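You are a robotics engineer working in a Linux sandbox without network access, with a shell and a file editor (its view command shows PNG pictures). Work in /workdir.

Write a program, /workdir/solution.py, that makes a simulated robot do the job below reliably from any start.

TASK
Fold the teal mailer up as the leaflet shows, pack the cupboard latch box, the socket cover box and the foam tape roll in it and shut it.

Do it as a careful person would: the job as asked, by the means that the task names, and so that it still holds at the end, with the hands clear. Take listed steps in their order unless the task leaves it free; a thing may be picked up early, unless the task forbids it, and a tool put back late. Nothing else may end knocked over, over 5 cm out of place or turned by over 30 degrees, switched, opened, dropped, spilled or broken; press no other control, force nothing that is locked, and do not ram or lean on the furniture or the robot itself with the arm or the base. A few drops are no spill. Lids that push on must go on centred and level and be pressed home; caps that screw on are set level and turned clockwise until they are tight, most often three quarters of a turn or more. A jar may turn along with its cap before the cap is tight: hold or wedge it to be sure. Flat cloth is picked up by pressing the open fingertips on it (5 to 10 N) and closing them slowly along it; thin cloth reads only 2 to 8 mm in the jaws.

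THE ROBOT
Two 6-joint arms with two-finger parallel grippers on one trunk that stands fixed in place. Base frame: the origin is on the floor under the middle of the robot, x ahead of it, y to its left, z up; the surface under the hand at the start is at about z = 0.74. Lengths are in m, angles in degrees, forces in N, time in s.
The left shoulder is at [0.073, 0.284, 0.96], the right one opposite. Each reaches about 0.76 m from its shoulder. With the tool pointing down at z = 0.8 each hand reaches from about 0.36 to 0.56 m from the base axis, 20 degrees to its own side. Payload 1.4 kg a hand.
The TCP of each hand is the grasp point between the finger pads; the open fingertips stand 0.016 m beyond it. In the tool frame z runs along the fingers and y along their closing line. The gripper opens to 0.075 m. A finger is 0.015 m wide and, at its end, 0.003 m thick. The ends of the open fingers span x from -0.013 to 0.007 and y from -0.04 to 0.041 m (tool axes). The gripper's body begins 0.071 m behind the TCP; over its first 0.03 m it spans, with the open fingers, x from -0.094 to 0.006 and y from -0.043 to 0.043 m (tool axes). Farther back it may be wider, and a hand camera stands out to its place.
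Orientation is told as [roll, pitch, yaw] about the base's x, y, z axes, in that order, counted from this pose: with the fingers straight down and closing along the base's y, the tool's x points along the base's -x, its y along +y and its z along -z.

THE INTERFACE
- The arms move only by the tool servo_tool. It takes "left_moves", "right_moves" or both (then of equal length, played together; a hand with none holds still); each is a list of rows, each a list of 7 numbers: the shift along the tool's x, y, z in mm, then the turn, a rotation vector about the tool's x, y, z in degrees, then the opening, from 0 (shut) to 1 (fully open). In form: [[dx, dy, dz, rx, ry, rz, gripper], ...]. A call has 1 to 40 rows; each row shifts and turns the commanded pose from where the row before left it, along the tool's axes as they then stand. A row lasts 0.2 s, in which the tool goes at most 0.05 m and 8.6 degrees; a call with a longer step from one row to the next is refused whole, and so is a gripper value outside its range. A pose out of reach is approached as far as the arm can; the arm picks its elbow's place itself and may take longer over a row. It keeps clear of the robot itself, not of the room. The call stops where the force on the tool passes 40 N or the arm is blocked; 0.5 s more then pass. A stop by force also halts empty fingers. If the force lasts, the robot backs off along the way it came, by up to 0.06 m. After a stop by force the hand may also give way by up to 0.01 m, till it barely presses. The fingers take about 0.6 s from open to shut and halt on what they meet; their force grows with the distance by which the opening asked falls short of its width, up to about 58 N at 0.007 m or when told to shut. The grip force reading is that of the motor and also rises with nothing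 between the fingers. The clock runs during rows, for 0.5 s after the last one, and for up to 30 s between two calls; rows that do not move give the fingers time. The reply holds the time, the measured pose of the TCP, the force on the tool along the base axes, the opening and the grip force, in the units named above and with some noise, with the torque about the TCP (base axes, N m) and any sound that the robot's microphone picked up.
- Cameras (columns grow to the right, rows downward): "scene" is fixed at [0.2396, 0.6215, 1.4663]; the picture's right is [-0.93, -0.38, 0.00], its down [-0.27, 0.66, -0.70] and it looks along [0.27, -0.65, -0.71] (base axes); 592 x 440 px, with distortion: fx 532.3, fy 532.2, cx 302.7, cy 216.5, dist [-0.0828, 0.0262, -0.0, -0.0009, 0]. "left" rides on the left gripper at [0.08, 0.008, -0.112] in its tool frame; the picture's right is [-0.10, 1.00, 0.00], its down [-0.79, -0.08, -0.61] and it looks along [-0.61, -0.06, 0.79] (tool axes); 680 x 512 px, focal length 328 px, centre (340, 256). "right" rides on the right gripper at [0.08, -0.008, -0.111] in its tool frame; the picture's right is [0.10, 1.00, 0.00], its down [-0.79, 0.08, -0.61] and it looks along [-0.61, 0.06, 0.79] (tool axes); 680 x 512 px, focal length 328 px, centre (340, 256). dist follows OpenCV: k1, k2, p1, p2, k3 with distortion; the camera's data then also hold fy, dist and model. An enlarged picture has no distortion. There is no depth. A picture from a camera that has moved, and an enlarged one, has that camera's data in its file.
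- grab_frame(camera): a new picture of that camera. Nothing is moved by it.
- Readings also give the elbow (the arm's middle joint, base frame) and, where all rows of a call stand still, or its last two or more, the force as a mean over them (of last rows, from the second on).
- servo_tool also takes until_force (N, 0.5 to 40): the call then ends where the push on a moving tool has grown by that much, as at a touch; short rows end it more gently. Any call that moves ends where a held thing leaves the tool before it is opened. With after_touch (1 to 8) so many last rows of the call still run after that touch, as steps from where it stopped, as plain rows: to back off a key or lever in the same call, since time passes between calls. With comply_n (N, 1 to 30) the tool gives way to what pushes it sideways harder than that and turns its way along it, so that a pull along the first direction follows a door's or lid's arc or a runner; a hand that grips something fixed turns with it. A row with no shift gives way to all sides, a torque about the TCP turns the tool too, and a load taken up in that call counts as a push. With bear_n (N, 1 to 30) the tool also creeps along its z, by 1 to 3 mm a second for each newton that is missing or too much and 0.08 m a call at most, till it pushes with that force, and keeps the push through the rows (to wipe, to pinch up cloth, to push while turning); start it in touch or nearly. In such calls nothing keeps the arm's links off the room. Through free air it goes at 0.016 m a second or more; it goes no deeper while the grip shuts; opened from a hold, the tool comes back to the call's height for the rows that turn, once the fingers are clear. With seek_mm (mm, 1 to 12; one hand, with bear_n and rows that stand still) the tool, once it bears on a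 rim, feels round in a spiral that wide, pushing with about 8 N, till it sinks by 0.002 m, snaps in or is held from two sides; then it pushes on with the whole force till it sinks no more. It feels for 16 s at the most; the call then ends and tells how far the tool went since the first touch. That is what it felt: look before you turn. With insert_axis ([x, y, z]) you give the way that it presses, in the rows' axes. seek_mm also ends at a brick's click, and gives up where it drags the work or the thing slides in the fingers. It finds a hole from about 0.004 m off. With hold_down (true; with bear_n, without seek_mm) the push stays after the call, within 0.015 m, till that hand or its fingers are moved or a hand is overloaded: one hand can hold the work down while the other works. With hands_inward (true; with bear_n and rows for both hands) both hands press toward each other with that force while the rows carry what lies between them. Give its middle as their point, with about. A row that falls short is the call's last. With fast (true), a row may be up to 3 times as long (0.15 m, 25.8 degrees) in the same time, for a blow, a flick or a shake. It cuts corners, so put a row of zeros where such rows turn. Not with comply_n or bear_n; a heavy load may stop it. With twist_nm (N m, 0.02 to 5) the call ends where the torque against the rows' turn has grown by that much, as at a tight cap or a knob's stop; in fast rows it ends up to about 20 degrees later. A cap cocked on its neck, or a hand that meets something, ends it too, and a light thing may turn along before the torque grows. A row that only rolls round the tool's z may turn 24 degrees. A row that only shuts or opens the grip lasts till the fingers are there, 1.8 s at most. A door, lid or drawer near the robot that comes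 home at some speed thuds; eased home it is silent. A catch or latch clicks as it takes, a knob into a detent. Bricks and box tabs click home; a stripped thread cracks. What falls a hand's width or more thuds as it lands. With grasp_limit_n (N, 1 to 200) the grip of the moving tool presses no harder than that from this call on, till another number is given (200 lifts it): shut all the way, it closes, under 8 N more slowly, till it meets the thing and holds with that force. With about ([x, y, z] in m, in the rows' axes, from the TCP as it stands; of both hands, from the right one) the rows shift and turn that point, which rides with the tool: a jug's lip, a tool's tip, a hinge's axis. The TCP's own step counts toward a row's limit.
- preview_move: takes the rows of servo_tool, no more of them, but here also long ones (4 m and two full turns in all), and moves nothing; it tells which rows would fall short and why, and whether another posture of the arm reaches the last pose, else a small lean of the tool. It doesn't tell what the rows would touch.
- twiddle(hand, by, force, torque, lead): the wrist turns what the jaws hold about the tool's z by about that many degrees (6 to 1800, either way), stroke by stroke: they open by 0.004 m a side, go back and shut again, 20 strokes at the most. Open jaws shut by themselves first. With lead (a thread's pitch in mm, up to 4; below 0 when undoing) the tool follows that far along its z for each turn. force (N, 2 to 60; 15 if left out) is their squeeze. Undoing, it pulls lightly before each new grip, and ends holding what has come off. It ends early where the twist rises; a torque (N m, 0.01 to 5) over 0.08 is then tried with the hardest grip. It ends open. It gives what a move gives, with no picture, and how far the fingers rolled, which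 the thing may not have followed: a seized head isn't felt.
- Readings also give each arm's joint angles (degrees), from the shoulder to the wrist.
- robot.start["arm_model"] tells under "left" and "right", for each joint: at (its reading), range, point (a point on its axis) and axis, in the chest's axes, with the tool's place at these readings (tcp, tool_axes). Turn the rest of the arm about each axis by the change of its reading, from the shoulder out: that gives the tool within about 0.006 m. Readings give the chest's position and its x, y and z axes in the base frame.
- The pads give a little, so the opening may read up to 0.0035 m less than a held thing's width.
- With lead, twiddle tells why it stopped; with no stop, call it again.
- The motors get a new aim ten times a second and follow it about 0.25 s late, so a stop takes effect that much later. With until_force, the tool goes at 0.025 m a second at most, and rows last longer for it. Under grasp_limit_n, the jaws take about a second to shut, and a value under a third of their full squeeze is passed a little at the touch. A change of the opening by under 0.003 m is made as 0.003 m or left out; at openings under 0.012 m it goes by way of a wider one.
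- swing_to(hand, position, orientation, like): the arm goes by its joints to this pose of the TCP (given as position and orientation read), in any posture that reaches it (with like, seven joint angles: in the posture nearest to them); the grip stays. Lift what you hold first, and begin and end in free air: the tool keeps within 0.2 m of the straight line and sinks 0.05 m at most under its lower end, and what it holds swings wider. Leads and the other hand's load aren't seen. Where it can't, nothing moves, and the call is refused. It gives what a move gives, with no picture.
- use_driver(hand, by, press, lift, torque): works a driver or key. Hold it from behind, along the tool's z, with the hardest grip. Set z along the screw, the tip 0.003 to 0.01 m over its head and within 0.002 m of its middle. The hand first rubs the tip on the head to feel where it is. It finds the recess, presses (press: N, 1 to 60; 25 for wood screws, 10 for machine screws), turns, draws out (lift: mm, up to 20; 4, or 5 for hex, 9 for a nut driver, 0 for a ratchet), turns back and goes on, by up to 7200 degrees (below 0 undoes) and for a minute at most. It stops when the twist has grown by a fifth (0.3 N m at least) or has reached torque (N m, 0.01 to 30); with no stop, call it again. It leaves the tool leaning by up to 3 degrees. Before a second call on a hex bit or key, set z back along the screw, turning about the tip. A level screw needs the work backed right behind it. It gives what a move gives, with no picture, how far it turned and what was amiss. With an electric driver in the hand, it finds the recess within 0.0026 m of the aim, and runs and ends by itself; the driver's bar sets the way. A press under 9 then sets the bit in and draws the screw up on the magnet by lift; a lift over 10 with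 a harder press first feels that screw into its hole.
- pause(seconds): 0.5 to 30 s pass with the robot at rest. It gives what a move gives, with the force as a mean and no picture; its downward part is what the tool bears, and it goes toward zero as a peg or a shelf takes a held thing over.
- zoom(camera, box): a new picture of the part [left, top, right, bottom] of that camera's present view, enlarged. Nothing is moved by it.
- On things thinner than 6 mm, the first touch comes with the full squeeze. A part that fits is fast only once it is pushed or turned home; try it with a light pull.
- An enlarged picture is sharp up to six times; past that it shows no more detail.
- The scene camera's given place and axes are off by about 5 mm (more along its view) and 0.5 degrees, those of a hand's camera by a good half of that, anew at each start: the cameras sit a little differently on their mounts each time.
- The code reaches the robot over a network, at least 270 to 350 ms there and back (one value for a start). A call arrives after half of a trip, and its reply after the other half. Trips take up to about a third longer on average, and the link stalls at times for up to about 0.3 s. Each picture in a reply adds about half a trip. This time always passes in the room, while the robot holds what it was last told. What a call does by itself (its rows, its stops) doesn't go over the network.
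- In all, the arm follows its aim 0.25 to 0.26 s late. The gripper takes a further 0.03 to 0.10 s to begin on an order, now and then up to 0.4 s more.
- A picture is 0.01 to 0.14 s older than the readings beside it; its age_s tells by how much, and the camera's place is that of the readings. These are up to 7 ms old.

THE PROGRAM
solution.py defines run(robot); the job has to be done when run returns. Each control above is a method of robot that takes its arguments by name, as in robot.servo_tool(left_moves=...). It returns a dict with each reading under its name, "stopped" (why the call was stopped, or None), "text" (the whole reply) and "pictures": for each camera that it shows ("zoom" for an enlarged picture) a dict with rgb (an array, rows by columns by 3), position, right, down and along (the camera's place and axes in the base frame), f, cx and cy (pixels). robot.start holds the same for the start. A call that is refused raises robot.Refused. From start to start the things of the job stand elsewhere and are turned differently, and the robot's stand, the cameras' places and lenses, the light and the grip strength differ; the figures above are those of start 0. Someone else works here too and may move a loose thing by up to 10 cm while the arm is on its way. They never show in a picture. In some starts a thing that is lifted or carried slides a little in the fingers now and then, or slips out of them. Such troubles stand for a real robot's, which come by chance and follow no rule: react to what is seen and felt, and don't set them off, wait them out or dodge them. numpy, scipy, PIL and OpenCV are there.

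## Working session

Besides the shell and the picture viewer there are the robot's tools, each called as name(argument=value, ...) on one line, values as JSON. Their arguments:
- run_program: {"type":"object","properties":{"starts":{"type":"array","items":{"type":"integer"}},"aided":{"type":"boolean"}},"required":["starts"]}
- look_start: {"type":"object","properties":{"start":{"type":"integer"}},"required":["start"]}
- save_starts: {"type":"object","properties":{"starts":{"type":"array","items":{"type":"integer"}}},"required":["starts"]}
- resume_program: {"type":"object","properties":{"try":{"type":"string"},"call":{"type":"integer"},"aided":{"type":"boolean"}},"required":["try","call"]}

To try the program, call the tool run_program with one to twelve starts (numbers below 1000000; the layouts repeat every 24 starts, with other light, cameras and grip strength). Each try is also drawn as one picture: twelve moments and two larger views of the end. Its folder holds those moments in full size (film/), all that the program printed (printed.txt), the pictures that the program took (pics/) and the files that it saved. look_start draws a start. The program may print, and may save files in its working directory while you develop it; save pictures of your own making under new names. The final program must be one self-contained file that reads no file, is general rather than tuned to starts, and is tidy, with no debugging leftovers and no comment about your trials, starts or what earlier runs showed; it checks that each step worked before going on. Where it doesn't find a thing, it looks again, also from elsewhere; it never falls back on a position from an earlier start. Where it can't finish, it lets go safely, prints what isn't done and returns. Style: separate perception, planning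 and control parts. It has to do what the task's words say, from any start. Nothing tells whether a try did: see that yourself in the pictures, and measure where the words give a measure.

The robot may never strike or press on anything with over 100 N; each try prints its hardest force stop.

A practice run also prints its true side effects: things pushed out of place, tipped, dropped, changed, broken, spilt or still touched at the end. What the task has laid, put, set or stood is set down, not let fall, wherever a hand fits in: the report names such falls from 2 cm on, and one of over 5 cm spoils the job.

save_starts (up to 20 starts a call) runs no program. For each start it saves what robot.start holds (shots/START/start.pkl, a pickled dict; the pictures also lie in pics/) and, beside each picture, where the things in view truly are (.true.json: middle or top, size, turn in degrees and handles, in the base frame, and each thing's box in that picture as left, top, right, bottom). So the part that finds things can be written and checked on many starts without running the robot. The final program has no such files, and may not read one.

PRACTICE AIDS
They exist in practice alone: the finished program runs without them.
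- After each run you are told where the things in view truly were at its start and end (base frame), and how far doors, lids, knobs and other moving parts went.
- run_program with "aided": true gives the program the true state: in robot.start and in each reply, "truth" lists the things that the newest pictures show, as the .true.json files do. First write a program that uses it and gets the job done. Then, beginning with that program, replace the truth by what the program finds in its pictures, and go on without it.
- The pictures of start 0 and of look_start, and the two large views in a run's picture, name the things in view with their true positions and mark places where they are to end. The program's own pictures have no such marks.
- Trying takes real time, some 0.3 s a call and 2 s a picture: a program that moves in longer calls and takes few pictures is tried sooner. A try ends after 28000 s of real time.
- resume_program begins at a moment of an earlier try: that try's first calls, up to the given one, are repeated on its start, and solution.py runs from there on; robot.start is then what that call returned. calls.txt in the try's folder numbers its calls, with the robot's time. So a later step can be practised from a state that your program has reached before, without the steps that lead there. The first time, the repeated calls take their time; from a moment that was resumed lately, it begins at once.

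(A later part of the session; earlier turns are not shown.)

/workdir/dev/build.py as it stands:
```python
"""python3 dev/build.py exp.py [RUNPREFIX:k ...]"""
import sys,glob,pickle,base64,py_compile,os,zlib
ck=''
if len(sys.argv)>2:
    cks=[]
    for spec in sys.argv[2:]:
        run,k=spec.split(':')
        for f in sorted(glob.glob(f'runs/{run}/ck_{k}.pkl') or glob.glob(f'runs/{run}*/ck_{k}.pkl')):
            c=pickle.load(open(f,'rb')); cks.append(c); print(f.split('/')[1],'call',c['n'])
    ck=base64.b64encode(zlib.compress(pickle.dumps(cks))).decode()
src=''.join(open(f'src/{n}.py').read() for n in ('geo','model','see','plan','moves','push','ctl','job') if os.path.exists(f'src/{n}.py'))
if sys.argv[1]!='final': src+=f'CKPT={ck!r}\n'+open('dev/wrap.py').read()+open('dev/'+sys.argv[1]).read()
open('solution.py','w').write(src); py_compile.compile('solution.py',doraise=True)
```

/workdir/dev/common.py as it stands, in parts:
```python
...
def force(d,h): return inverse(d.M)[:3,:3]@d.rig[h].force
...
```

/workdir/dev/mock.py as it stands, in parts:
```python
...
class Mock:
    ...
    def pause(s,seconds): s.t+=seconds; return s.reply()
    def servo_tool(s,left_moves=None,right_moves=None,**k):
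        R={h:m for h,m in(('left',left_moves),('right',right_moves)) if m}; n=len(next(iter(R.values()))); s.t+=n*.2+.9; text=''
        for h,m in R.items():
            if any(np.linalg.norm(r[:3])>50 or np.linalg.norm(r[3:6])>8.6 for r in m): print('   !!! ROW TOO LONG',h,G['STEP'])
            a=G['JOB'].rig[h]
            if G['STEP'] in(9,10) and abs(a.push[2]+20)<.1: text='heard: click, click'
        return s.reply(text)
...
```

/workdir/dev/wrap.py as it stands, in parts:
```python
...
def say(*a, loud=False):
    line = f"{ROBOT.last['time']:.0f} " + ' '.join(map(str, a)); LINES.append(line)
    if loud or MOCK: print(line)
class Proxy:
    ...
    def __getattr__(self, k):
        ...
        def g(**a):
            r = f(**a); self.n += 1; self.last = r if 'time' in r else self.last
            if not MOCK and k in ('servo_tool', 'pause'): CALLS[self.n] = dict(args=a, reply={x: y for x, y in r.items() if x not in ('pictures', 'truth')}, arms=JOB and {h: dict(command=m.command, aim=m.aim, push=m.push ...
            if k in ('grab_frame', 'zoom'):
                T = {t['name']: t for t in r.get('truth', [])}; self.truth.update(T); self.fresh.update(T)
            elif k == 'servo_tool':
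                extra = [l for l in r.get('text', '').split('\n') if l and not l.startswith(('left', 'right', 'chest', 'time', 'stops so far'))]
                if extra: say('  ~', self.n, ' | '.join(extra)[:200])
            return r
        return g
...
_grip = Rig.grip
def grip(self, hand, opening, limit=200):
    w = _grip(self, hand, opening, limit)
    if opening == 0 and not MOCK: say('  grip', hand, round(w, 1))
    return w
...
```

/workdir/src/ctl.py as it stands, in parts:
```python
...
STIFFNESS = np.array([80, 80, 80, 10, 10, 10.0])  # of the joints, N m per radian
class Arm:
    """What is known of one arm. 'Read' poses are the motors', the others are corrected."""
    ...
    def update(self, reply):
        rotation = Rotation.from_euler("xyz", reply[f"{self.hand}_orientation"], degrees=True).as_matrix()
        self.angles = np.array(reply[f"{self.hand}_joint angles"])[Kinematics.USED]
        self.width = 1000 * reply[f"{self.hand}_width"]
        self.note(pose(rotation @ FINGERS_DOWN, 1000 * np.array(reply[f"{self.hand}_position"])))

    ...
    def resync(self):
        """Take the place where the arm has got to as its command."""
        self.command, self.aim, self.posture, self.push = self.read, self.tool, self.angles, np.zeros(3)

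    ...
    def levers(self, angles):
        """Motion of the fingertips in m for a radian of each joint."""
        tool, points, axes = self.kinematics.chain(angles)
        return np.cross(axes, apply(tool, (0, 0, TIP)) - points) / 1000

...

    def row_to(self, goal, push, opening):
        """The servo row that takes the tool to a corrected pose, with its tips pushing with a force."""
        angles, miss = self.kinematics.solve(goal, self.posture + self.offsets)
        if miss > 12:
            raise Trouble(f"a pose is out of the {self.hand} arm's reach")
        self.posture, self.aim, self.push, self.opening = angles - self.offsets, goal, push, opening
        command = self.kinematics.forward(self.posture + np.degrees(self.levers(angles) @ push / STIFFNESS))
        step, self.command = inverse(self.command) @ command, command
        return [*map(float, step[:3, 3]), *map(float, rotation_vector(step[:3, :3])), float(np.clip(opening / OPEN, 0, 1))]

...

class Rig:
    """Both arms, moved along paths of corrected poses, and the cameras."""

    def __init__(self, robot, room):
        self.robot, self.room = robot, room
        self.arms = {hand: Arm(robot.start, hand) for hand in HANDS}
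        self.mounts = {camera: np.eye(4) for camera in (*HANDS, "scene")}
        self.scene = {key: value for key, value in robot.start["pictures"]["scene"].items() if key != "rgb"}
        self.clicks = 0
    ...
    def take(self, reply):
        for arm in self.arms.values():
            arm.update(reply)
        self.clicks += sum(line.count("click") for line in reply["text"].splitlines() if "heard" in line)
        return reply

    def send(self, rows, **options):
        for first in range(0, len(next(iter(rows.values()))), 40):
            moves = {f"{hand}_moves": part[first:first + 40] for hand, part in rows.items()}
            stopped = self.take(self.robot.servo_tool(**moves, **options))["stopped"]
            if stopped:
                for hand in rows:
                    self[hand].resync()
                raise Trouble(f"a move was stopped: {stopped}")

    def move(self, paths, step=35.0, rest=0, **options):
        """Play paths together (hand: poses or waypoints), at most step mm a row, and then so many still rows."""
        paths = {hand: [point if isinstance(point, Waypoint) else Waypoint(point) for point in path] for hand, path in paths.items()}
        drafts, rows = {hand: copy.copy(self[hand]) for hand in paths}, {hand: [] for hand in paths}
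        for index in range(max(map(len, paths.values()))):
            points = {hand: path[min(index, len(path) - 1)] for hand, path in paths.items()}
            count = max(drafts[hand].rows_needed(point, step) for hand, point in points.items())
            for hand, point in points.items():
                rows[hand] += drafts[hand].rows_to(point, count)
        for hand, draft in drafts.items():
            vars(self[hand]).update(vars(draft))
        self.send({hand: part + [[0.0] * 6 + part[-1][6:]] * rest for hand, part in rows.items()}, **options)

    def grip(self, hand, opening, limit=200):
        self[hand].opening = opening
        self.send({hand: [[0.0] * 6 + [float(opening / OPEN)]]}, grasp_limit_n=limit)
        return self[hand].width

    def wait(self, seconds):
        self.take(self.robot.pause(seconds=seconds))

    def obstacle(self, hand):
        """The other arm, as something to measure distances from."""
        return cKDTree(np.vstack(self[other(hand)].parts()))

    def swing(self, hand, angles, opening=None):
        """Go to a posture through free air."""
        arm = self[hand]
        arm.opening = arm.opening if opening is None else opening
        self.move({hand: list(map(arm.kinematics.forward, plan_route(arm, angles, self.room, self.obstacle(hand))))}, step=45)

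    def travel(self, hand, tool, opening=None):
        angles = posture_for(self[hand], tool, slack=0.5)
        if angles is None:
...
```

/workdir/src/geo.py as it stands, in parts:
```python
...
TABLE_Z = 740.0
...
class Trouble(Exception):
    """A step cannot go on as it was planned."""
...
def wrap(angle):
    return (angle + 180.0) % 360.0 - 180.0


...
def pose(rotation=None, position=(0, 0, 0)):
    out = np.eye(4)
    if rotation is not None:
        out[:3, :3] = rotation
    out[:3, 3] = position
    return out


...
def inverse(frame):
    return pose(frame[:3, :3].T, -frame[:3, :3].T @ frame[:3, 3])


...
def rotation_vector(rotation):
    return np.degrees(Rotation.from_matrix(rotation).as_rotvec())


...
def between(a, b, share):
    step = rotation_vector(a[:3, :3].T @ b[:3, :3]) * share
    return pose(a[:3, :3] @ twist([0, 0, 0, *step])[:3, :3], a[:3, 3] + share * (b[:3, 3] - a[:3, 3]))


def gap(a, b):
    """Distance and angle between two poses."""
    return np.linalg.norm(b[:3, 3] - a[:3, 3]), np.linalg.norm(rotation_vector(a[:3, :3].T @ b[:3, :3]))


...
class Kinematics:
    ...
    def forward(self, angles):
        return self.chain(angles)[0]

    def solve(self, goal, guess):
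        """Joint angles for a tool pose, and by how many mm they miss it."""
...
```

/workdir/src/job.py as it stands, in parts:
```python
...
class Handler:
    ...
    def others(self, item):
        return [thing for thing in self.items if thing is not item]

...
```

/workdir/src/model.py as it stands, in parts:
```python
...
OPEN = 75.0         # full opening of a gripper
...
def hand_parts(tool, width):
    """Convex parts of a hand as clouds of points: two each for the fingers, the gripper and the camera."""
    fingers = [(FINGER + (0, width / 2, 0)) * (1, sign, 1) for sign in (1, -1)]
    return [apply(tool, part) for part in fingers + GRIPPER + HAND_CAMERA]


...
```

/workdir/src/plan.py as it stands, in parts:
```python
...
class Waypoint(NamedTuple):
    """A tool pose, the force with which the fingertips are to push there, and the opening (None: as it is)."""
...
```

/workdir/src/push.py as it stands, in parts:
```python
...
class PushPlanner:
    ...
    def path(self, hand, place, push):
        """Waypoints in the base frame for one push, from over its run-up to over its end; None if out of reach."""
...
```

```bash
cd /workdir && python3 - <<'EOF'
s=open('src/ctl.py').read()
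a=s.index('    def row_to(self'); b=s.index('class Rig:')
s=s[:a]+'''    def aim_at(self, goal, push, opening):
        """Command the pose that takes the tool to a corrected one, with its tips pushing with a force."""
        angles, miss = self.kinematics.solve(goal, self.posture + self.offsets)
        if miss > 12:
            raise Trouble(f"a pose is out of the {self.hand} arm's reach")
        self.posture, self.aim, self.push, self.opening = angles - self.offsets, goal, push, opening
        self.command = self.kinematics.forward(self.posture + np.degrees(self.levers(angles) @ push / STIFFNESS))
        return self.command, opening

    def commands_to(self, point, count):
        tool, push, opening = self.aim, self.push, self.opening
        wider = 0 if point.opening is None else point.opening - opening
        return [self.aim_at(between(tool, point.tool, share), push + share * (point.push - push), opening + share * wider)
                for share in np.linspace(0, 1, count + 1)[1:]]

    def rows_needed(self, point, step):
        """The last few mm down to the table are taken slowly."""
        distance, angle = gap(self.aim, point.tool)
        now, then = (np.vstack(hand_parts(tool, self.opening)[:2])[:, 2].min() - TABLE_Z for tool in (self.aim, point.tool))
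        pushing = np.linalg.norm(point.push - self.push) / 3
        return int(np.ceil(max(1, distance / step, pushing + max(angle / 7, (now - then) / 3 * (then < 4)))))


def servo_rows(commands):
    """Rows that lead from the first of these (pose, opening) pairs through the others."""
    steps = [(inverse(before) @ after, opening) for (before, _), (after, opening) in zip(commands, commands[1:])]
    return [[*map(float, step[:3, 3]), *map(float, rotation_vector(step[:3, :3])), float(np.clip(opening / OPEN, 0, 1))]
            for step, opening in steps]


'''+s[b:]
a=s.index('    def send(self'); b=s.index('    def grip(self')
s=s[:a]+'''    def send(self, rows, **options):
        for first in range(0, len(next(iter(rows.values()))), 40):
            moves = {f"{hand}_moves": part[first:first + 40] for hand, part in rows.items()}
            reply = self.take(self.robot.servo_tool(**moves, **options))
            if reply["stopped"]:
                for hand in rows:
                    self[hand].resync()
                raise Trouble(f"a move was stopped: {reply['stopped']}")
            if "out of reach" in reply["text"]:
                raise Trouble("a move fell short")

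    def draft(self, paths, step, shares):
        """The arms as they will be after these paths, played with a share of their pushes, and their commands on the way."""
        arms = {hand: copy.copy(self[hand]) for hand in paths}
        commands = {hand: [(arm.command, arm.opening)] for hand, arm in arms.items()}
        for index in range(max(map(len, paths.values()))):
            points = {hand: path[min(index, len(path) - 1)] for hand, path in paths.items()}
            points = {hand: point._replace(push=shares[hand] * np.array(point.push)) for hand, point in points.items()}
            count = max(arms[hand].rows_needed(point, step) for hand, point in points.items())
            for hand, point in points.items():
                commands[hand] += arms[hand].commands_to(point, count)
        return arms, commands

    def falling_short(self, commands):
        """The hands whose commands the robot would not follow to the end."""
        moves = {f"{hand}_moves": servo_rows(part[:-1:len(part) // 40 + 1] + part[-1:]) for hand, part in commands.items()}
        text = self.robot.preview_move(**moves)["text"]
        return [hand for hand in commands if f"{hand} hand would fall short" in text]

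    def move(self, paths, step=35.0, rest=0):
        """Play paths together (hand: poses or waypoints), at most step mm a row, and then so many still rows.

        A push commands a pose well beyond the real one; it is eased where the robot would not accept that pose.
        """
        paths = {hand: [point if isinstance(point, Waypoint) else Waypoint(point) for point in path] for hand, path in paths.items()}
        shares = dict.fromkeys(paths, 1.0)
        for _ in range(8):
            arms, commands = self.draft(paths, step, shares)
            short = self.falling_short(commands)
            if not short:
                for hand, arm in arms.items():
                    vars(self[hand]).update(vars(arm))
                return self.send({hand: servo_rows(part + part[-1:] * rest) for hand, part in commands.items()})
            if not any(np.any(point.push) for hand in short for point in paths[hand]):
                break
            shares.update({hand: 0.87 * shares[hand] for hand in short})
        raise Trouble(f"the {short[0]} arm would meet the robot or a joint's end")

'''+s[b:]
s=s.replace('''self.obstacle(hand))))}, step=45)
''','''self.obstacle(hand))))}, step=45)
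        if np.any(np.greater(gap(arm.command, arm.read), (16, 3.5))):
            arm.resync()
''')
open('src/ctl.py','w').write(s)
s=open('dev/wrap.py').read()
s=s.replace("""            elif k == 'servo_tool':
                extra = [l for l in r.get('text', '').split('\\n') if l and not l.startswith(('left', 'right', 'chest', 'time', 'stops so far'))]
""","""            elif k == 'preview_move' and 'short' in r['text']: say('  preview', self.n, r['text'][:150])
            elif k == 'servo_tool':
                extra = [l for l in r.get('text', '').split('\\n') if l and not l.startswith(('left_', 'right_', 'left joints', 'right joints', 'chest', 'time', 'stops so far'))]
""")
open('dev/wrap.py','w').write(s)
EOF
cat dev/mock.py; grep -n "rig.move(.*until\|options" src/job.py
```

```text
"""offline check of solution.py with a kinematic robot: python3 dev/mock.py START... | ck RUNPREFIX k"""
import sys,pickle,json,os,glob,numpy as np,cv2,types,zlib,base64
M=types.ModuleType('sol'); sys.modules['sol']=M; G=M.__dict__; G['MOCK']=True; exec(compile(open('solution.py').read(),'solution.py','exec'),G); globals().update({k:v for k,v in G.items() if not k.startswith('__')})
EDGE=[170,290,330,240,220,280,220,190,200,210,210,220,330,140,160,190,170,170,300,220,210,220,220,270]
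QUIET='-q' in sys.argv; args=[a for a in sys.argv[1:] if a!='-q']
class Mock:
    class Refused(Exception): pass
    def __init__(s,st):
        s.st=st; s.start=pickle.load(open(f'shots/{st}/start.pkl','rb')); t=json.load(open(f'shots/{st}/pics/000_scene.true.json')); s.T={x['name']:x for x in (t if isinstance(t,list) else t['things'])}; s.t=0; s.w={h:75 for h in HANDS}; s.first=dict(s.start)
    def reply(s,text=''):
        r={'stopped':None,'text':text,'time':round(s.t,1)}
        for h in HANDS:
            a=G['JOB'].rig[h]; T=shifted(a.kinematics.forward(a.posture),-a.shift)
            r[h+'_position']=T[:3,3]/1000; r[h+'_orientation']=Rotation.from_matrix(T[:3,:3]@FINGERS_DOWN).as_euler('xyz',degrees=True); r[h+'_joint angles']=np.insert(a.posture,2,0); r[h+'_width']=(49 if G['STEP'] in(2,11) and a.opening==0 else a.opening)/1000
        return r
    def pause(s,seconds): s.t+=seconds; return s.reply()
    def servo_tool(s,left_moves=None,right_moves=None,**k):
        R={h:m for h,m in(('left',left_moves),('right',right_moves)) if m}; n=len(next(iter(R.values()))); s.t+=n*.2+.9; text=''
        for h,m in R.items():
            if any(np.linalg.norm(r[:3])>50 or np.linalg.norm(r[3:6])>8.6 for r in m): print('   !!! ROW TOO LONG',h,G['STEP'])
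            a=G['JOB'].rig[h]
            if G['STEP'] in(9,10) and abs(a.push[2]+20)<.1: text='heard: click, click'
        return s.reply(text)
_row=Arm.row_to; low={}
def row(a,goal,push,opening):
    r=_row(a,goal,push,opening); job=G['JOB']; o=job.rig[other(a.hand)]; q=a.posture+a.offsets; T,J,_=a.kinematics.chain(q); To,Jo,_=o.kinematics.chain(o.posture+o.offsets)
    P=np.vstack(hand_parts(T,opening)+link_parts(J)[1:]); Q=np.vstack(hand_parts(To,o.opening)+link_parts(Jo)[1:]); m=np.minimum(a.posture-a.kinematics.limits[:,0],a.kinematics.limits[:,1]-a.posture)
    B=np.vstack(hand_parts(T,opening)[2:]); items=[i.distance(P) for i in job.handler.items if i.place is not None and G['STEP'] not in(2,11) and i.place[2,3]<741]
    for k,v,lim in (('arms',cKDTree(Q).query(P)[0].min(),15),(f'J{m.argmin()+1}',m.min(),3),('elbow',q[2],25),('miss',-gap(T,goal)[0],-2),('stand',np.maximum(P[:,0]-165,P[:,2]-900).min(),0),('body',B[:,2].min()-740,8),('item',min(items+[99]),12)):
        if v<lim: key=(G['STEP'],a.hand[0],k); low[key]=min(low.get(key,99),round(v))
    return r
Arm.row_to=row
def prepare(job,first):
    if first: return first
    m=G['ROBOT']._r; t=m.T['teal mailer']; room=job.rig.room; room.mailer=Mailer([t['centre'][0]*1000,t['centre'][1]*1000,t['yaw']+90]); p=m.first['pictures']['scene']
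    room.table=Table([View(p,camera_frame(p),(1,1),[q for a in job.rig.arms.values() for q in a.parts()])],room.mailer); room.table.front=EDGE[m.st]+8; room.table.left=max(room.table.left,490); room.table.right=min(room.table.right,-490)
    for i in job.handler.items: t=m.T[i.name]; i.place=on_table(t['centre'][0]*1000,t['centre'][1]*1000,t['yaw'])
    G['STEP']=0; job.rig.rest(); return 2
def snap(bench,hand):
    if bench.mailer['back']==4: bench.room.mailer=bench.mailer.but({'back':4.1})
G['PREPARE']=prepare; G['SNAP']=snap
if QUIET: G['say']=lambda *a,loud=False: print('  ',G['ROBOT'].last['time'],*a) if loud else None
if args[0]=='ck':
    for f in sorted(glob.glob(f'runs/{args[1]}*/ck_{args[2]}.pkl')):
        c=pickle.load(open(f,'rb')); G['CKPT']=base64.b64encode(zlib.compress(pickle.dumps([c]))); m=Mock(0); job=G['Loader']; G['ROBOT']=None; G['JOB']=G['Loader'](G['io'].BytesIO(c['job'])).load(); G['STEP']=0; m.t=c['time']; m.start=m.reply(); low.clear(); print(f); G['run'](m); print(low)
else:
    for st in map(int,args): low.clear(); G['CKPT']=''; print('start',st); G['run'](Mock(st)); print('  ',' '.join(f'{k[0]}{k[1]}:{k[2]}={v}' for k,v in low.items()))
```

```bash
cd /workdir && python3 - <<'EOF'
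s=open('dev/mock.py').read()
s=s.replace("_row=Arm.row_to;","_row=Arm.aim_at;").replace("Arm.row_to=row","Arm.aim_at=row").replace("    def pause(s,seconds)","    def preview_move(s,**k): assert all(len(m)<=40 for m in k.values()); s.t+=.4; return {'text':'ok'}\n    def pause(s,seconds)")
s=s.replace("r[h+'_width']=(49","r[h+'_width']=(49")
open('dev/mock.py','w').write(s)
EOF
cat > dev/e1.py <<'EOF'
def run(robot):
    steps(robot)
EOF
python3 dev/build.py e1.py && time python3 dev/mock.py -q 9 17 3
```

```text
start 9
   880.8 DONE
   
start 17
   873.6 DONE
   2r:stand=-16 11r:stand=0
start 3
   890.0 DONE
   
real	0m27.615s
user	0m27.193s
sys	0m0.564s
```

run_program(starts=[0,9,17,10], aided=true)

```text
start 0: the program ran to its end; ended at 875 s after 557 calls; force stops 3, the hardest at 40 N; side effects: none; picture: runs/059_start0/film.png
truly, at the start (base frame, m): teal mailer middle [0.33, -0.142, 0.741], turned -84.0 degrees; cupboard latch box middle [0.353, 0.232, 0.749], turned -51.0 degrees; teal mailer inside top [0.334, -0.141, 0.743], turned -84.0 degrees; socket cover box middle [0.511, -0.332, 0.748], turned -111.0 degrees; foam tape roll middle [0.357, -0.535, 0.748], turned -3.0 degrees; teal mailer left front ear middle [0.228, -0.039, 0.741], turned to -0.0 degrees (shut 90.0, open 0.0); teal mailer left outer wall middle [0.315, -0.013, 0.741], turned to -0.0 degrees (shut 90.0, open 0.0); teal mailer left wall top middle [0.31, 0.027, 0.741], turned to 0.0 degrees (shut 90.0, open 0.0); teal mailer left inner wall middle [0.306, 0.066, 0.741], turned to 0.0 degrees (shut 90.0, open 0.0); teal mailer front wall middle [0.24, -0.152, 0.741], turned to 0.0 degrees (shut 90.0, open 0.0); teal mailer left back ear middle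 [0.405, -0.019, 0.741], turned to 0.0 degrees (shut 90.0, open 0.0); teal mailer right front ear middle [0.254, -0.265, 0.741], turned to -0.0 degrees (shut 90.0, open 0.0); teal mailer right outer wall middle [0.344, -0.271, 0.741], turned to -0.0 degrees (shut 90.0, open 0.0); teal mailer right wall top middle [0.349, -0.311, 0.741], turned to 0.0 degrees (shut 90.0, open 0.0); teal mailer back wall middle [0.42, -0.132, 0.741], turned to -0.0 degrees (shut 90.0, open 0.0); teal mailer right inner wall middle [0.353, -0.35, 0.741], turned to 0.0 degrees (shut 90.0, open 0.0)
truly, at the end (base frame, m): teal mailer middle [0.414, -0.011, 0.741], turned -88.0 degrees; cupboard latch box middle [0.391, 0.44, 0.749], turned 1.0 degrees; teal mailer inside top [0.418, -0.01, 0.743], turned -88.0 degrees; socket cover box middle [0.471, -0.485, 0.748], turned -179.0 degrees; foam tape roll middle [0.357, -0.535, 0.748], turned -3.0 degrees; teal mailer tuck flap middle [0.498, -0.008, 0.949], turned to -0.7 degrees (shut 90.0, open 0.0); teal mailer lid middle [0.492, -0.008, 0.864], turned to 12.7 degrees (shut 90.0, open 0.0); teal mailer front wall middle [0.356, -0.012, 0.777], turned to 83.0 degrees (shut 90.0, open 0.0); teal mailer left inner wall middle [0.411, 0.107, 0.819], turned to 68.2 degrees (shut 90.0, open 0.0); teal mailer left lid wing middle [0.488, 0.101, 0.863], turned to 1.0 degrees (shut 90.0, open 0.0); teal mailer right lid wing middle [0.496, -0.117, 0.863], turned to 0.0 degrees (shut 90.0, open 0.0); teal mailer left front ear middle [0.377, 0.075, 0.779], turned to 97.6 degrees (shut 90.0, open 0.0); teal mailer right inner wall middle [0.421, -0.219, 0.742], turned to -0.1 degrees (shut 90.0, open 0.0); teal mailer right front ear middle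 [0.383, -0.101, 0.779], turned to 91.6 degrees (shut 90.0, open 0.0); teal mailer right wall top middle [0.42, -0.18, 0.742], turned to -0.0 degrees (shut 90.0, open 0.0); teal mailer left back ear middle [0.452, 0.08, 0.782], turned to 92.4 degrees (shut 90.0, open 0.0)
truly, parts that move: teal mailer left front ear turns from 90 (shut) to 0 (open) degrees: -0 at the start, -8 to 164.4 on the way, 97.6 at the end; teal mailer left outer wall turns from 90 (shut) to 0 (open) degrees: -0 at the start, -0 to 90.4 on the way, 44 at the end; teal mailer left wall top turns from 90 (shut) to 0 (open) degrees: 0 at the start, -0.1 to 59.1 on the way, 33.2 at the end; teal mailer left inner wall turns from 90 (shut) to 0 (open) degrees: 0 at the start, 0 to 122.7 on the way, 68.2 at the end; teal mailer front wall turns from 90 (shut) to 0 (open) degrees: 0 at the start, 0 to 140.4 on the way, 83 at the end; teal mailer left back ear turns from 90 (shut) to 0 (open) degrees: 0 at the start, -7.1 to 154 on the way, 92.4 at the end; teal mailer right front ear turns from 90 (shut) to 0 (open) degrees: -0 at the start, -8 to 155 on the way, 91.6 at the end; teal mailer right outer wall turns from 90 (shut) to 0 (open) degrees: -0 at the start, -0 to 0.5 on the way, 0 at the end
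160 TROUBLE 121 the cupboard latch box is not in the fingers
257 TROUBLE 183 a move was stopped: stopped in row 19 (right hand): the force on the tool passed its limit at 40 N (the readings are from after the stop); the commanded pose is now the measured one
710 TROUBLE 453 the mailer is not to be made out
741 TROUBLE 472 the mailer is not to be made out
772 TROUBLE 491 the mailer is not to be made out
805 TROUBLE 510 the mailer is not to be made out
820 TROUBLE 516 a move was stopped: stopped in row 26 (left hand): the force on the tool passed its limit at 40 N (the readings are from after the stop); the commanded pose is now the measured one
839 TROUBLE 531 the mailer is not to be made out
858 TROUBLE 544 a move was stopped: stopped in row 6 (left hand): the force on the tool passed its limit at 40 N (the readings are from after the stop); the commanded pose is now the measured one
874 TROUBLE 555 a move fell short
874 TROUBLE 556 the left arm would meet the robot or a joint's end
874 TROUBLE 557 the left arm would meet the robot or a joint's end
874 FAILED in 9

start 9: the program ran to its end; ended at 989 s after 607 calls; force stops 2, the hardest at 40 N; side effects: kit mailer is still touched; picture: runs/059_start9/film.png
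truly, at the start (base frame, m): teal mailer middle [0.438, -0.071, 0.741], turned -89.0 degrees; cupboard latch box middle [0.394, 0.411, 0.749], turned 21.0 degrees; teal mailer inside top [0.442, -0.071, 0.743], turned -89.0 degrees; socket cover box middle [0.618, -0.295, 0.748], turned -68.0 degrees; foam tape roll middle [0.293, -0.255, 0.748], turned -163.0 degrees; teal mailer right front ear middle [0.351, -0.186, 0.741], turned to -0.0 degrees (shut 90.0, open 0.0); teal mailer right outer wall middle [0.44, -0.201, 0.741], turned to -0.0 degrees (shut 90.0, open 0.0); teal mailer front wall middle [0.347, -0.073, 0.741], turned to -0.0 degrees (shut 90.0, open 0.0); teal mailer right wall top middle [0.441, -0.241, 0.741], turned to 0.0 degrees (shut 90.0, open 0.0); teal mailer left front ear middle [0.346, 0.041, 0.741], turned to -0.0 degrees (shut 90.0, open 0.0); teal mailer right inner wall middle [0.442, -0.28, 0.741], turned to 0.0 degrees (shut 90.0, open 0.0); teal mailer right back ear middle [0.529, -0.183, 0.741], turned to 0.0 degrees (shut 90.0, open 0.0); teal mailer left outer wall middle [0.435, 0.059, 0.741], turned to -0.0 degrees (shut 90.0, open 0.0); teal mailer back wall middle [0.528, -0.069, 0.741], turned to -0.0 degrees (shut 90.0, open 0.0); teal mailer left wall top middle [0.434, 0.099, 0.741], turned to 0.0 degrees (shut 90.0, open 0.0); teal mailer left inner wall middle [0.434, 0.138, 0.741], turned to 0.0 degrees (shut 90.0, open 0.0)
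truly, at the end (base frame, m): teal mailer middle [0.415, -0.003, 0.741], turned -91.0 degrees; cupboard latch box middle [0.389, 0.484, 0.749], turned -3.0 degrees; teal mailer inside top [0.419, -0.003, 0.743], turned -91.0 degrees; socket cover box middle [0.384, -0.489, 0.748], turned 0.0 degrees; foam tape roll middle [0.503, -0.488, 0.748], turned -162.0 degrees; teal mailer right front ear middle [0.375, -0.089, 0.781], turned to 96.6 degrees (shut 90.0, open 0.0); teal mailer right back ear middle [0.455, -0.094, 0.782], turned to 87.3 degrees (shut 90.0, open 0.0); teal mailer front wall middle [0.353, -0.002, 0.777], turned to 76.4 degrees (shut 90.0, open 0.0); teal mailer back wall middle [0.479, -0.004, 0.777], turned to 73.8 degrees (shut 90.0, open 0.0); teal mailer right outer wall middle [0.413, -0.133, 0.742], turned to 0.1 degrees (shut 90.0, open 0.0); teal mailer right wall top middle [0.413, -0.173, 0.742], turned to -0.0 degrees (shut 90.0, open 0.0); teal mailer left front ear middle [0.378, 0.086, 0.781], turned to 94.8 degrees (shut 90.0, open 0.0); teal mailer left back ear middle [0.457, 0.086, 0.782], turned to 92.0 degrees (shut 90.0, open 0.0); teal mailer lid middle [0.496, -0.004, 0.864], turned to 9.3 degrees (shut 90.0, open 0.0); teal mailer right lid wing middle [0.494, -0.113, 0.863], turned to 0.3 degrees (shut 90.0, open 0.0); teal mailer left inner wall middle [0.417, 0.118, 0.77], turned to 106.1 degrees (shut 90.0, open 0.0)
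truly, parts that move: teal mailer right front ear turns from 90 (shut) to 0 (open) degrees: -0 at the start, -8.8 to 163.1 on the way, 96.6 at the end; teal mailer right outer wall turns from 90 (shut) to 0 (open) degrees: -0 at the start, -0 to 0.4 on the way, 0.1 at the end; teal mailer front wall turns from 90 (shut) to 0 (open) degrees: -0 at the start, -0 to 140.8 on the way, 76.4 at the end; teal mailer right wall top turns from 90 (shut) to 0 (open) degrees: 0 at the start, -0.1 to 0 on the way, -0 at the end; teal mailer left front ear turns from 90 (shut) to 0 (open) degrees: -0 at the start, -8.8 to 158.2 on the way, 94.8 at the end; teal mailer right inner wall turns from 90 (shut) to 0 (open) degrees: 0 at the start, -0.1 to 0.1 on the way, -0.1 at the end; teal mailer right back ear turns from 90 (shut) to 0 (open) degrees: 0 at the start, -8 to 148 on the way, 87.3 at the end; teal mailer left outer wall turns from 90 (shut) to 0 (open) degrees: -0 at the start, -0 to 90.4 on the way, 36.1 at the end
273 TROUBLE 181 a move was stopped: stopped in row 27 (right hand): the force on the tool passed its limit at 40 N (the readings are from after the stop); the commanded pose is now the measured one
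444 TROUBLE 284 the mailer is not to be made out
752 TROUBLE 463 the mailer is not to be made out
784 TROUBLE 482 the mailer is not to be made out
815 TROUBLE 501 the mailer is not to be made out
846 TROUBLE 520 the mailer is not to be made out
876 TROUBLE 539 the mailer is not to be made out
894 TROUBLE 546 a move was stopped: stopped in row 1 (right hand): the force on the tool passed its limit at 40 N (the readings are from after the stop); the commanded pose is now the measured one
912 TROUBLE 560 the mailer is not to be made out
957 TROUBLE 588 the mailer is not to be made out
988 TROUBLE 607 the mailer is not to be made out
988 TROUBLE 607 could not lock the left side wall
988 FAILED in 9

start 17: the program ran to its end; ended at 144 s after 102 calls; force stops 0; side effects: none; picture: runs/059_start17/film.png
truly, at the start (base frame, m): teal mailer middle [0.455, -0.011, 0.741], turned 125.0 degrees; cupboard latch box middle [0.441, 0.298, 0.749], turned -16.0 degrees; teal mailer inside top [0.452, -0.013, 0.743], turned 125.0 degrees; socket cover box middle [0.23, -0.325, 0.748], turned -100.0 degrees; foam tape roll middle [0.525, -0.406, 0.748], turned 116.0 degrees; teal mailer left lid wing middle [0.37, -0.202, 0.741], turned to 0.0 degrees (shut 90.0, open 0.0); teal mailer right wall top middle [0.358, 0.129, 0.741], turned to 0.0 degrees (shut 90.0, open 0.0); teal mailer right outer wall middle [0.381, 0.096, 0.741], turned to -0.0 degrees (shut 90.0, open 0.0); teal mailer right inner wall middle [0.336, 0.161, 0.741], turned to 0.0 degrees (shut 90.0, open 0.0); teal mailer right back ear middle [0.317, 0.032, 0.741], turned to 0.0 degrees (shut 90.0, open 0.0); teal mailer left back ear middle [0.447, -0.155, 0.741], turned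 to 0.0 degrees (shut 90.0, open 0.0); teal mailer lid middle [0.308, -0.113, 0.741], turned to -0.0 degrees (shut 90.0, open 0.0); teal mailer tuck flap middle [0.238, -0.162, 0.741], turned to -0.0 degrees (shut 90.0, open 0.0); teal mailer right front ear middle [0.463, 0.134, 0.741], turned to -0.0 degrees (shut 90.0, open 0.0); teal mailer right lid wing middle [0.246, -0.023, 0.741], turned to 0.0 degrees (shut 90.0, open 0.0); teal mailer back wall middle [0.381, -0.062, 0.741], turned to -0.0 degrees (shut 90.0, open 0.0)
truly, at the end (base frame, m): teal mailer middle [0.455, -0.011, 0.741], turned 125.0 degrees; cupboard latch box middle [0.441, 0.298, 0.749], turned -16.0 degrees; teal mailer inside top [0.452, -0.013, 0.743], turned 125.0 degrees; socket cover box middle [0.23, -0.325, 0.748], turned -100.0 degrees; foam tape roll middle [0.434, -0.378, 0.748], turned 124.0 degrees; teal mailer right inner wall middle [0.336, 0.161, 0.741], turned to 0.0 degrees (shut 90.0, open 0.0); teal mailer left inner wall middle [0.574, -0.182, 0.741], turned to 0.0 degrees (shut 90.0, open 0.0); teal mailer right wall top middle [0.358, 0.129, 0.741], turned to 0.0 degrees (shut 90.0, open 0.0); teal mailer right front ear middle [0.463, 0.134, 0.741], turned to -0.0 degrees (shut 90.0, open 0.0); teal mailer left wall top middle [0.552, -0.15, 0.741], turned to 0.0 degrees (shut 90.0, open 0.0); teal mailer right outer wall middle [0.381, 0.096, 0.741], turned to -0.0 degrees (shut 90.0, open 0.0); teal mailer left lid wing middle [0.37, -0.202, 0.741], turned to 0.0 degrees (shut 90.0, open 0.0); teal mailer left back ear middle [0.447, -0.155, 0.741], turned to 0.0 degrees (shut 90.0, open 0.0); teal mailer left outer wall middle [0.529, -0.117, 0.741], turned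 to -0.0 degrees (shut 90.0, open 0.0); teal mailer right back ear middle [0.317, 0.032, 0.741], turned to 0.0 degrees (shut 90.0, open 0.0); teal mailer front wall middle [0.529, 0.041, 0.741], turned to 0.0 degrees (shut 90.0, open 0.0)
truly, parts that move: teal mailer left lid wing turns from 90 (shut) to 0 (open) degrees: 0 at the start, 0 to 0 on the way, 0 at the end; teal mailer right wall top turns from 90 (shut) to 0 (open) degrees: 0 at the start, 0 to 0 on the way, 0 at the end; teal mailer right outer wall turns from 90 (shut) to 0 (open) degrees: -0 at the start, -0 to -0 on the way, -0 at the end; teal mailer right inner wall turns from 90 (shut) to 0 (open) degrees: 0 at the start, 0 to 0 on the way, 0 at the end; teal mailer right back ear turns from 90 (shut) to 0 (open) degrees: 0 at the start, 0 to 0 on the way, 0 at the end; teal mailer left back ear turns from 90 (shut) to 0 (open) degrees: 0 at the start, 0 to 0 on the way, 0 at the end; teal mailer lid turns from 90 (shut) to 0 (open) degrees: -0 at the start, -0 to -0 on the way, -0 at the end; teal mailer tuck flap turns from 90 (shut) to 0 (open) degrees: -0 at the start, -0 to -0 on the way, -0 at the end
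137 TROUBLE 96 the foam tape roll is not in the fingers
143 TROUBLE 102 a pose is out of the right arm's reach
143 FAILED in 2

start 10: the program ran to its end; ended at 994 s after 601 calls; force stops 2, the hardest at 40 N; side effects: kit mailer is still touched; picture: runs/059_start10/film.png
truly, at the start (base frame, m): teal mailer middle [0.379, -0.05, 0.741], turned -86.0 degrees; cupboard latch box middle [0.507, 0.376, 0.749], turned -176.0 degrees; teal mailer inside top [0.382, -0.049, 0.743], turned -86.0 degrees; socket cover box middle [0.301, -0.363, 0.748], turned 26.0 degrees; foam tape roll middle [0.462, -0.394, 0.748], turned 134.0 degrees; teal mailer left front ear middle [0.281, 0.057, 0.741], turned to -0.0 degrees (shut 90.0, open 0.0); teal mailer right inner wall middle [0.394, -0.258, 0.741], turned to 0.0 degrees (shut 90.0, open 0.0); teal mailer right wall top middle [0.391, -0.219, 0.741], turned to 0.0 degrees (shut 90.0, open 0.0); teal mailer front wall middle [0.289, -0.056, 0.741], turned to -0.0 degrees (shut 90.0, open 0.0); teal mailer right outer wall middle [0.388, -0.179, 0.741], turned to -0.0 degrees (shut 90.0, open 0.0); teal mailer left outer wall middle [0.369, 0.08, 0.741], turned to -0.0 degrees (shut 90.0, open 0.0); teal mailer right front ear middle [0.298, -0.17, 0.741], turned to -0.0 degrees (shut 90.0, open 0.0); teal mailer left wall top middle [0.366, 0.12, 0.741], turned to 0.0 degrees (shut 90.0, open 0.0); teal mailer left inner wall middle [0.363, 0.159, 0.741], turned to 0.0 degrees (shut 90.0, open 0.0); teal mailer right back ear middle [0.476, -0.157, 0.741], turned to 0.0 degrees (shut 90.0, open 0.0); teal mailer left back ear middle [0.459, 0.071, 0.741], turned to 0.0 degrees (shut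 90.0, open 0.0)
truly, at the end (base frame, m): teal mailer middle [0.412, 0.001, 0.741], turned -89.0 degrees; cupboard latch box middle [0.39, 0.484, 0.749], turned -180.0 degrees; socket cover box middle [0.505, -0.47, 0.748], turned -3.0 degrees; foam tape roll middle [0.387, -0.487, 0.748], turned 134.0 degrees; teal mailer right front ear middle [0.38, -0.087, 0.779], turned to 96.6 degrees (shut 90.0, open 0.0); teal mailer right back ear middle [0.451, -0.088, 0.78], turned to 90.3 degrees (shut 90.0, open 0.0); teal mailer front wall middle [0.354, 0.0, 0.777], turned to 83.9 degrees (shut 90.0, open 0.0); teal mailer back wall middle [0.473, 0.002, 0.777], turned to 79.0 degrees (shut 90.0, open 0.0); teal mailer right outer wall middle [0.414, -0.129, 0.742], turned to 0.1 degrees (shut 90.0, open 0.0); teal mailer left lid wing middle [0.483, 0.112, 0.865], turned to 1.0 degrees (shut 90.0, open 0.0); teal mailer left inner wall middle [0.41, 0.109, 0.822], turned to 68.7 degrees (shut 90.0, open 0.0); teal mailer left wall top middle [0.409, 0.141, 0.802], turned to 32.4 degrees (shut 90.0, open 0.0); teal mailer left front ear middle [0.376, 0.087, 0.779], turned to 98.8 degrees (shut 90.0, open 0.0); teal mailer right wall top middle [0.415, -0.169, 0.742], turned to 0.0 degrees (shut 90.0, open 0.0); teal mailer lid middle [0.486, 0.003, 0.865], turned to 4.5 degrees (shut 90.0, open 0.0); teal mailer left back ear middle [0.447, 0.092, 0.78], turned to 88.7 degrees (shut 90.0, open 0.0)
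truly, parts that move: teal mailer left front ear turns from 90 (shut) to 0 (open) degrees: -0 at the start, -9.3 to 166 on the way, 98.8 at the end; teal mailer right inner wall turns from 90 (shut) to 0 (open) degrees: 0 at the start, 0 to 0 on the way, -0 at the end; teal mailer right wall top turns from 90 (shut) to 0 (open) degrees: 0 at the start, 0 to 0.1 on the way, 0 at the end; teal mailer front wall turns from 90 (shut) to 0 (open) degrees: -0 at the start, -0 to 141.1 on the way, 83.9 at the end; teal mailer right outer wall turns from 90 (shut) to 0 (open) degrees: -0 at the start, -0 to 0.4 on the way, 0.1 at the end; teal mailer left outer wall turns from 90 (shut) to 0 (open) degrees: -0 at the start, -0 to 90.4 on the way, 51 at the end; teal mailer right front ear turns from 90 (shut) to 0 (open) degrees: -0 at the start, -9.3 to 162.9 on the way, 96.6 at the end; teal mailer left wall top turns from 90 (shut) to 0 (open) degrees: 0 at the start, -0.1 to 58.3 on the way, 32.4 at the end
401 TROUBLE 256 the mailer is not to be made out
535 TROUBLE 331 a move was stopped: stopped in row 15 (left hand): the arm was blocked (hand on something outside); the commanded pose is now the measured one
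742 TROUBLE 451 the mailer is not to be made out
774 TROUBLE 470 the mailer is not to be made out
806 TROUBLE 489 the mailer is not to be made out
839 TROUBLE 508 the mailer is not to be made out
871 TROUBLE 527 the mailer is not to be made out
888 TROUBLE 534 a move was stopped: stopped in row 1 (right hand): the force on the tool passed its limit at 40 N (the readings are from after the stop); the commanded pose is now the measured one
908 TROUBLE 548 the mailer is not to be made out
928 TROUBLE 561 a move was stopped: stopped in row 6 (left hand): the force on the tool passed its limit at 40 N (the readings are from after the stop); the commanded pose is now the measured one
945 TROUBLE 573 the mailer is not to be made out
993 TROUBLE 601 the mailer is not to be made out
993 TROUBLE 601 could not lock the left side wall
993 FAILED in 9
```

```bash
cd /workdir; cut -c1-170 runs/059_start0/log.txt | sed -n '1,140p'
```

```text
0 == 0 find the mailer
100 CK 1 77
100 blank err [0.3, -0.7, -0.0]
100 == 1 find the things
127 CK 2 97
127 == 2 set the things aside
130 sight v31 socket True [ 514. -330.] 68 err [3. 2.] -1 z 0.748
135   grip right 50.5
147 sight v32 socket True [ 472. -488.] 2 err [ 1. -3.] 1 z 0.748
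153 sight v33 cupboa True [351. 233.] 128 err [-2.  1.] -1 z 0.749
156   lag 120 l at [ 61. 371.   6.] short by [-3. -2. -9.]
160   grip left 0.0
160 TROUBLE 121 the cupboard latch box is not in the fingers
186 sight v39 cupboa True [423. 221.] 128 err [-2.  2.] -2 z 0.749
191   grip left 47.5
202 sight v40 cupboa True [385. 444.] -180 err [-6.  4.] -1 z 0.749
203 CK 3 154
203 == 3 lay the blank sideways
208 look#0 n159 l3 0.1s [ 328. -142.    6.] 
220 look#1 n165 l2 0.1s [ 296. -182.   27.] 
239 look#2 n173 r2 0.1s [ 348. -149.   54.] 
248 look#3 n179 r2 0.1s [ 368. -128.   66.] 
257   ~ 183 stopped in row 19 (right hand): the force on the tool passed its limit at 40 N (the readings are from after the stop); the commanded pose is now the measured 
257 TROUBLE 183 a move was stopped: stopped in row 19 (right hand): the force on the tool passed its limit at 40 N (the readings are from after the stop); the commanded p
265 look#4 n190 l3 0.2s [380. -90.  73.] 
278 look#5 n196 r2 0.1s [397. -46.  82.] 
280 CK 4 197
280 == 4 raise the front wall
288 look#6 n202 l1 0.0s [397. -46.  82.] 
295   lag 206 l at [12. 25.  2.] short by [-9. -3.  7.]
297 look#7 n209 r1 0.0s [397. -46.  82.] 
309 look#8 n217 r2 0.1s [399. -47.  82.] front=8
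333 look#9 n228 r2 0.2s [399. -46.  82.] front=76
336 CK 5 229
336 == 5 raise the back wall
344 look#10 n236 r1 0.1s [398. -46.  82.] 
351   grip right 2.5
357 look#11 n246 r2 0.1s [407. -33.  92.] 
360 look#12 n250 r2 0.1s [406. -32.  92.] 
369 look#13 n257 l1 0.0s [401. -32.  92.]  ERR x=-4
383 look#14 n265 l2 0.5s [403. -33.  92.] back=-0 lid=8
394   lag 269 l at [34. 10. 55.] short by [  3.   5. -13.]
404 look#15 n274 l2 0.5s [407. -33.  93.] back=57 lid=13 flap=-1
407 CK 6 275
407 == 6 set both walls upright
423   lag 285 l at [ 3. 10. 27.] short by [-8.  3.  7.]
436 look#16 n291 l3 0.9s [408. -54.  93.] back=83 front=78 lid=18
447   lag 297 r at [-3. 10. 27.] short by [7. 4. 5.]
460 look#17 n303 r3 0.9s [407. -33.  93.] back=83 front=83 lid=15
463 CK 7 304
463 == 7 turn the mailer to the front
474 look#18 n314 r2 0.1s [405. -29.  93.] 
480   grip right 2.5
488 look#19 n324 r2 0.1s [408.  -2.  19.] 
500 look#20 n329 l1 0.0s [406.  -2.  18.] 
507   grip left 2.5
514 look#21 n339 l2 0.1s [405.  -1.   1.] 
516 CK 8 340
516 == 8 fold the four ears in
520 look#22 n343 l1 0.1s [408.  -1.   1.] 
527   lag 347 l at [ 7. 38.  2.] short by [ 6. -7.  7.]
530 look#23 n350 r1 0.0s [407.  -6.   0.] 
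550 look#24 n359 r2 0.2s [407.  -5.   1.] RFE=92
554 look#25 n362 r1 0.1s [407.  -6.   0.] 
562   lag 366 r at [ 32. -59.  20.] short by [-9. -2. -9.]
573 look#26 n371 r2 0.2s [408.  -6.   0.] RBE=87
586 look#27 n378 r1 0.0s [408.  -3.   0.]  ERR lid=8 flap=5
586   fallback
596 look#28 n385 l1 0.0s [405.  -1.   1.] 
615 look#29 n394 l2 0.1s [406.  -1.   1.] LFE=98
619 look#30 n397 l1 0.1s [405.  -0.   1.] 
638 look#31 n406 l2 0.1s [407.  -1.   1.] LBE=91
640 CK 9 407
640 == 9 roll the left side wall
663 look#32 n426 l1 0.2s [403.   0.   0.] back=83 front=84 ERR x=-4
676 look#33 n434 l2 0.3s [404.   0.   1.] LO=8 ERR LI=-13
676   fallback
696   grip left 8.4
710 TROUBLE 453 the mailer is not to be made out
710 look#34 n453 l4 2.1s [404.   0.   1.] LO=51 LT=33 LI=69 ERR LI=16 LFE=9 LT=55 LO=37
710   fallback
725   lag 459 l at [ 0. 87. 24.] short by [-45.   4. -51.]
726   grip left 0.0
741 TROUBLE 472 the mailer is not to be made out
741 look#35 n472 l4 3.2s [407.  -3.   1.] LO=51 LT=33 LI=69 ERR back=5 LI=16 LT=55 LFE=-9 LO=37
741   fallback
757   lag 478 l at [ 0. 87. 24.] short by [-49.  31. -49.]
758   grip left 0.0
772 TROUBLE 491 the mailer is not to be made out
772 look#36 n491 l4 2.6s [407.  -3.   0.] LO=33 LT=29 LI=60 ERR LI=25 LBE=18 LO=55 LT=59
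772   fallback
788   lag 497 l at [ 0. 87. 24.] short by [-39.  19. -52.]
789   grip left 0.0
805 TROUBLE 510 the mailer is not to be made out
805 look#37 n510 l4 3.5s [408.  -3.   0.] LO=88 LT=33 LI=68 ERR LI=16 LT=55 LBE=-18
805   fallback
820   ~ 516 stopped in row 26 (left hand): the force on the tool passed its limit at 40 N (the readings are from after the stop); the commanded pose is now the measured o
820 TROUBLE 516 a move was stopped: stopped in row 26 (left hand): the force on the tool passed its limit at 40 N (the readings are from after the stop); the commanded po
830   lag 523 r at [-47. -51. 104.] short by [-42. -29. -90.]
833   lag 525 r at [ -63. -307.  174.] short by [-22. -21. -12.]
839 TROUBLE 531 the mailer is not to be made out
839 look#38 n531 l4 1.2s [408.  -3.   0.] LO=44 LT=33 LI=68 ERR LT=55 LI=17 LO=44 back=5 y=8
839   fallback
842   lag 533 l at [-57. 323. 174.] short by [-1.  0.  9.]
845 look#39 n536 r1 0.0s [414. -12.   1.] 
852   lag 540 r at [  7. -38.   2.] short by [9. 6. 6.]
858   ~ 544 stopped in row 6 (left hand): the force on the tool passed its limit at 40 N (the readings are from after the stop); the commanded pose is now the measured on
858 TROUBLE 544 a move was stopped: stopped in row 6 (left hand): the force on the tool passed its limit at 40 N (the readings are from after the stop); the commanded pos
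865   lag 548 r at [-47. -51. 104.] short by [-41. -25. -88.]
868   lag 550 r at [ -75. -296.  174.] short by [-22. -19. -16.]
874   ~ 555 left hand out of reach, approached as far as the arm can: row 12 (row 12: joint 4 at its end (1 is at the shoulder); short by 0.023 m and 2.0 degrees)
874 TROUBLE 555 a move fell short
874 look#40 n555 l3 1.2s [414. -12.   1.] LO=44 LT=33 LI=68 ERR LT=55 LI=17 LO=44
874   fallback
874   preview 556 left hand would fall short: row 2, 6, 8, 12 (row 2: joint 4 at its end (1 is at the shoulder); short by 0.036 m and 4.0 degrees; no clear posture reac
874 TROUBLE 556 the left arm would meet the robot or a joint's end
874   preview 557 left hand would fall short: row 2, 6, 8, 12 (row 2: joint 4 at its end (1 is at the shoulder); short by 0.036 m and 4.0 degrees; no clear posture reac
874 TROUBLE 557 the left arm would meet the robot or a joint's end
874 FAILED in 9 
```

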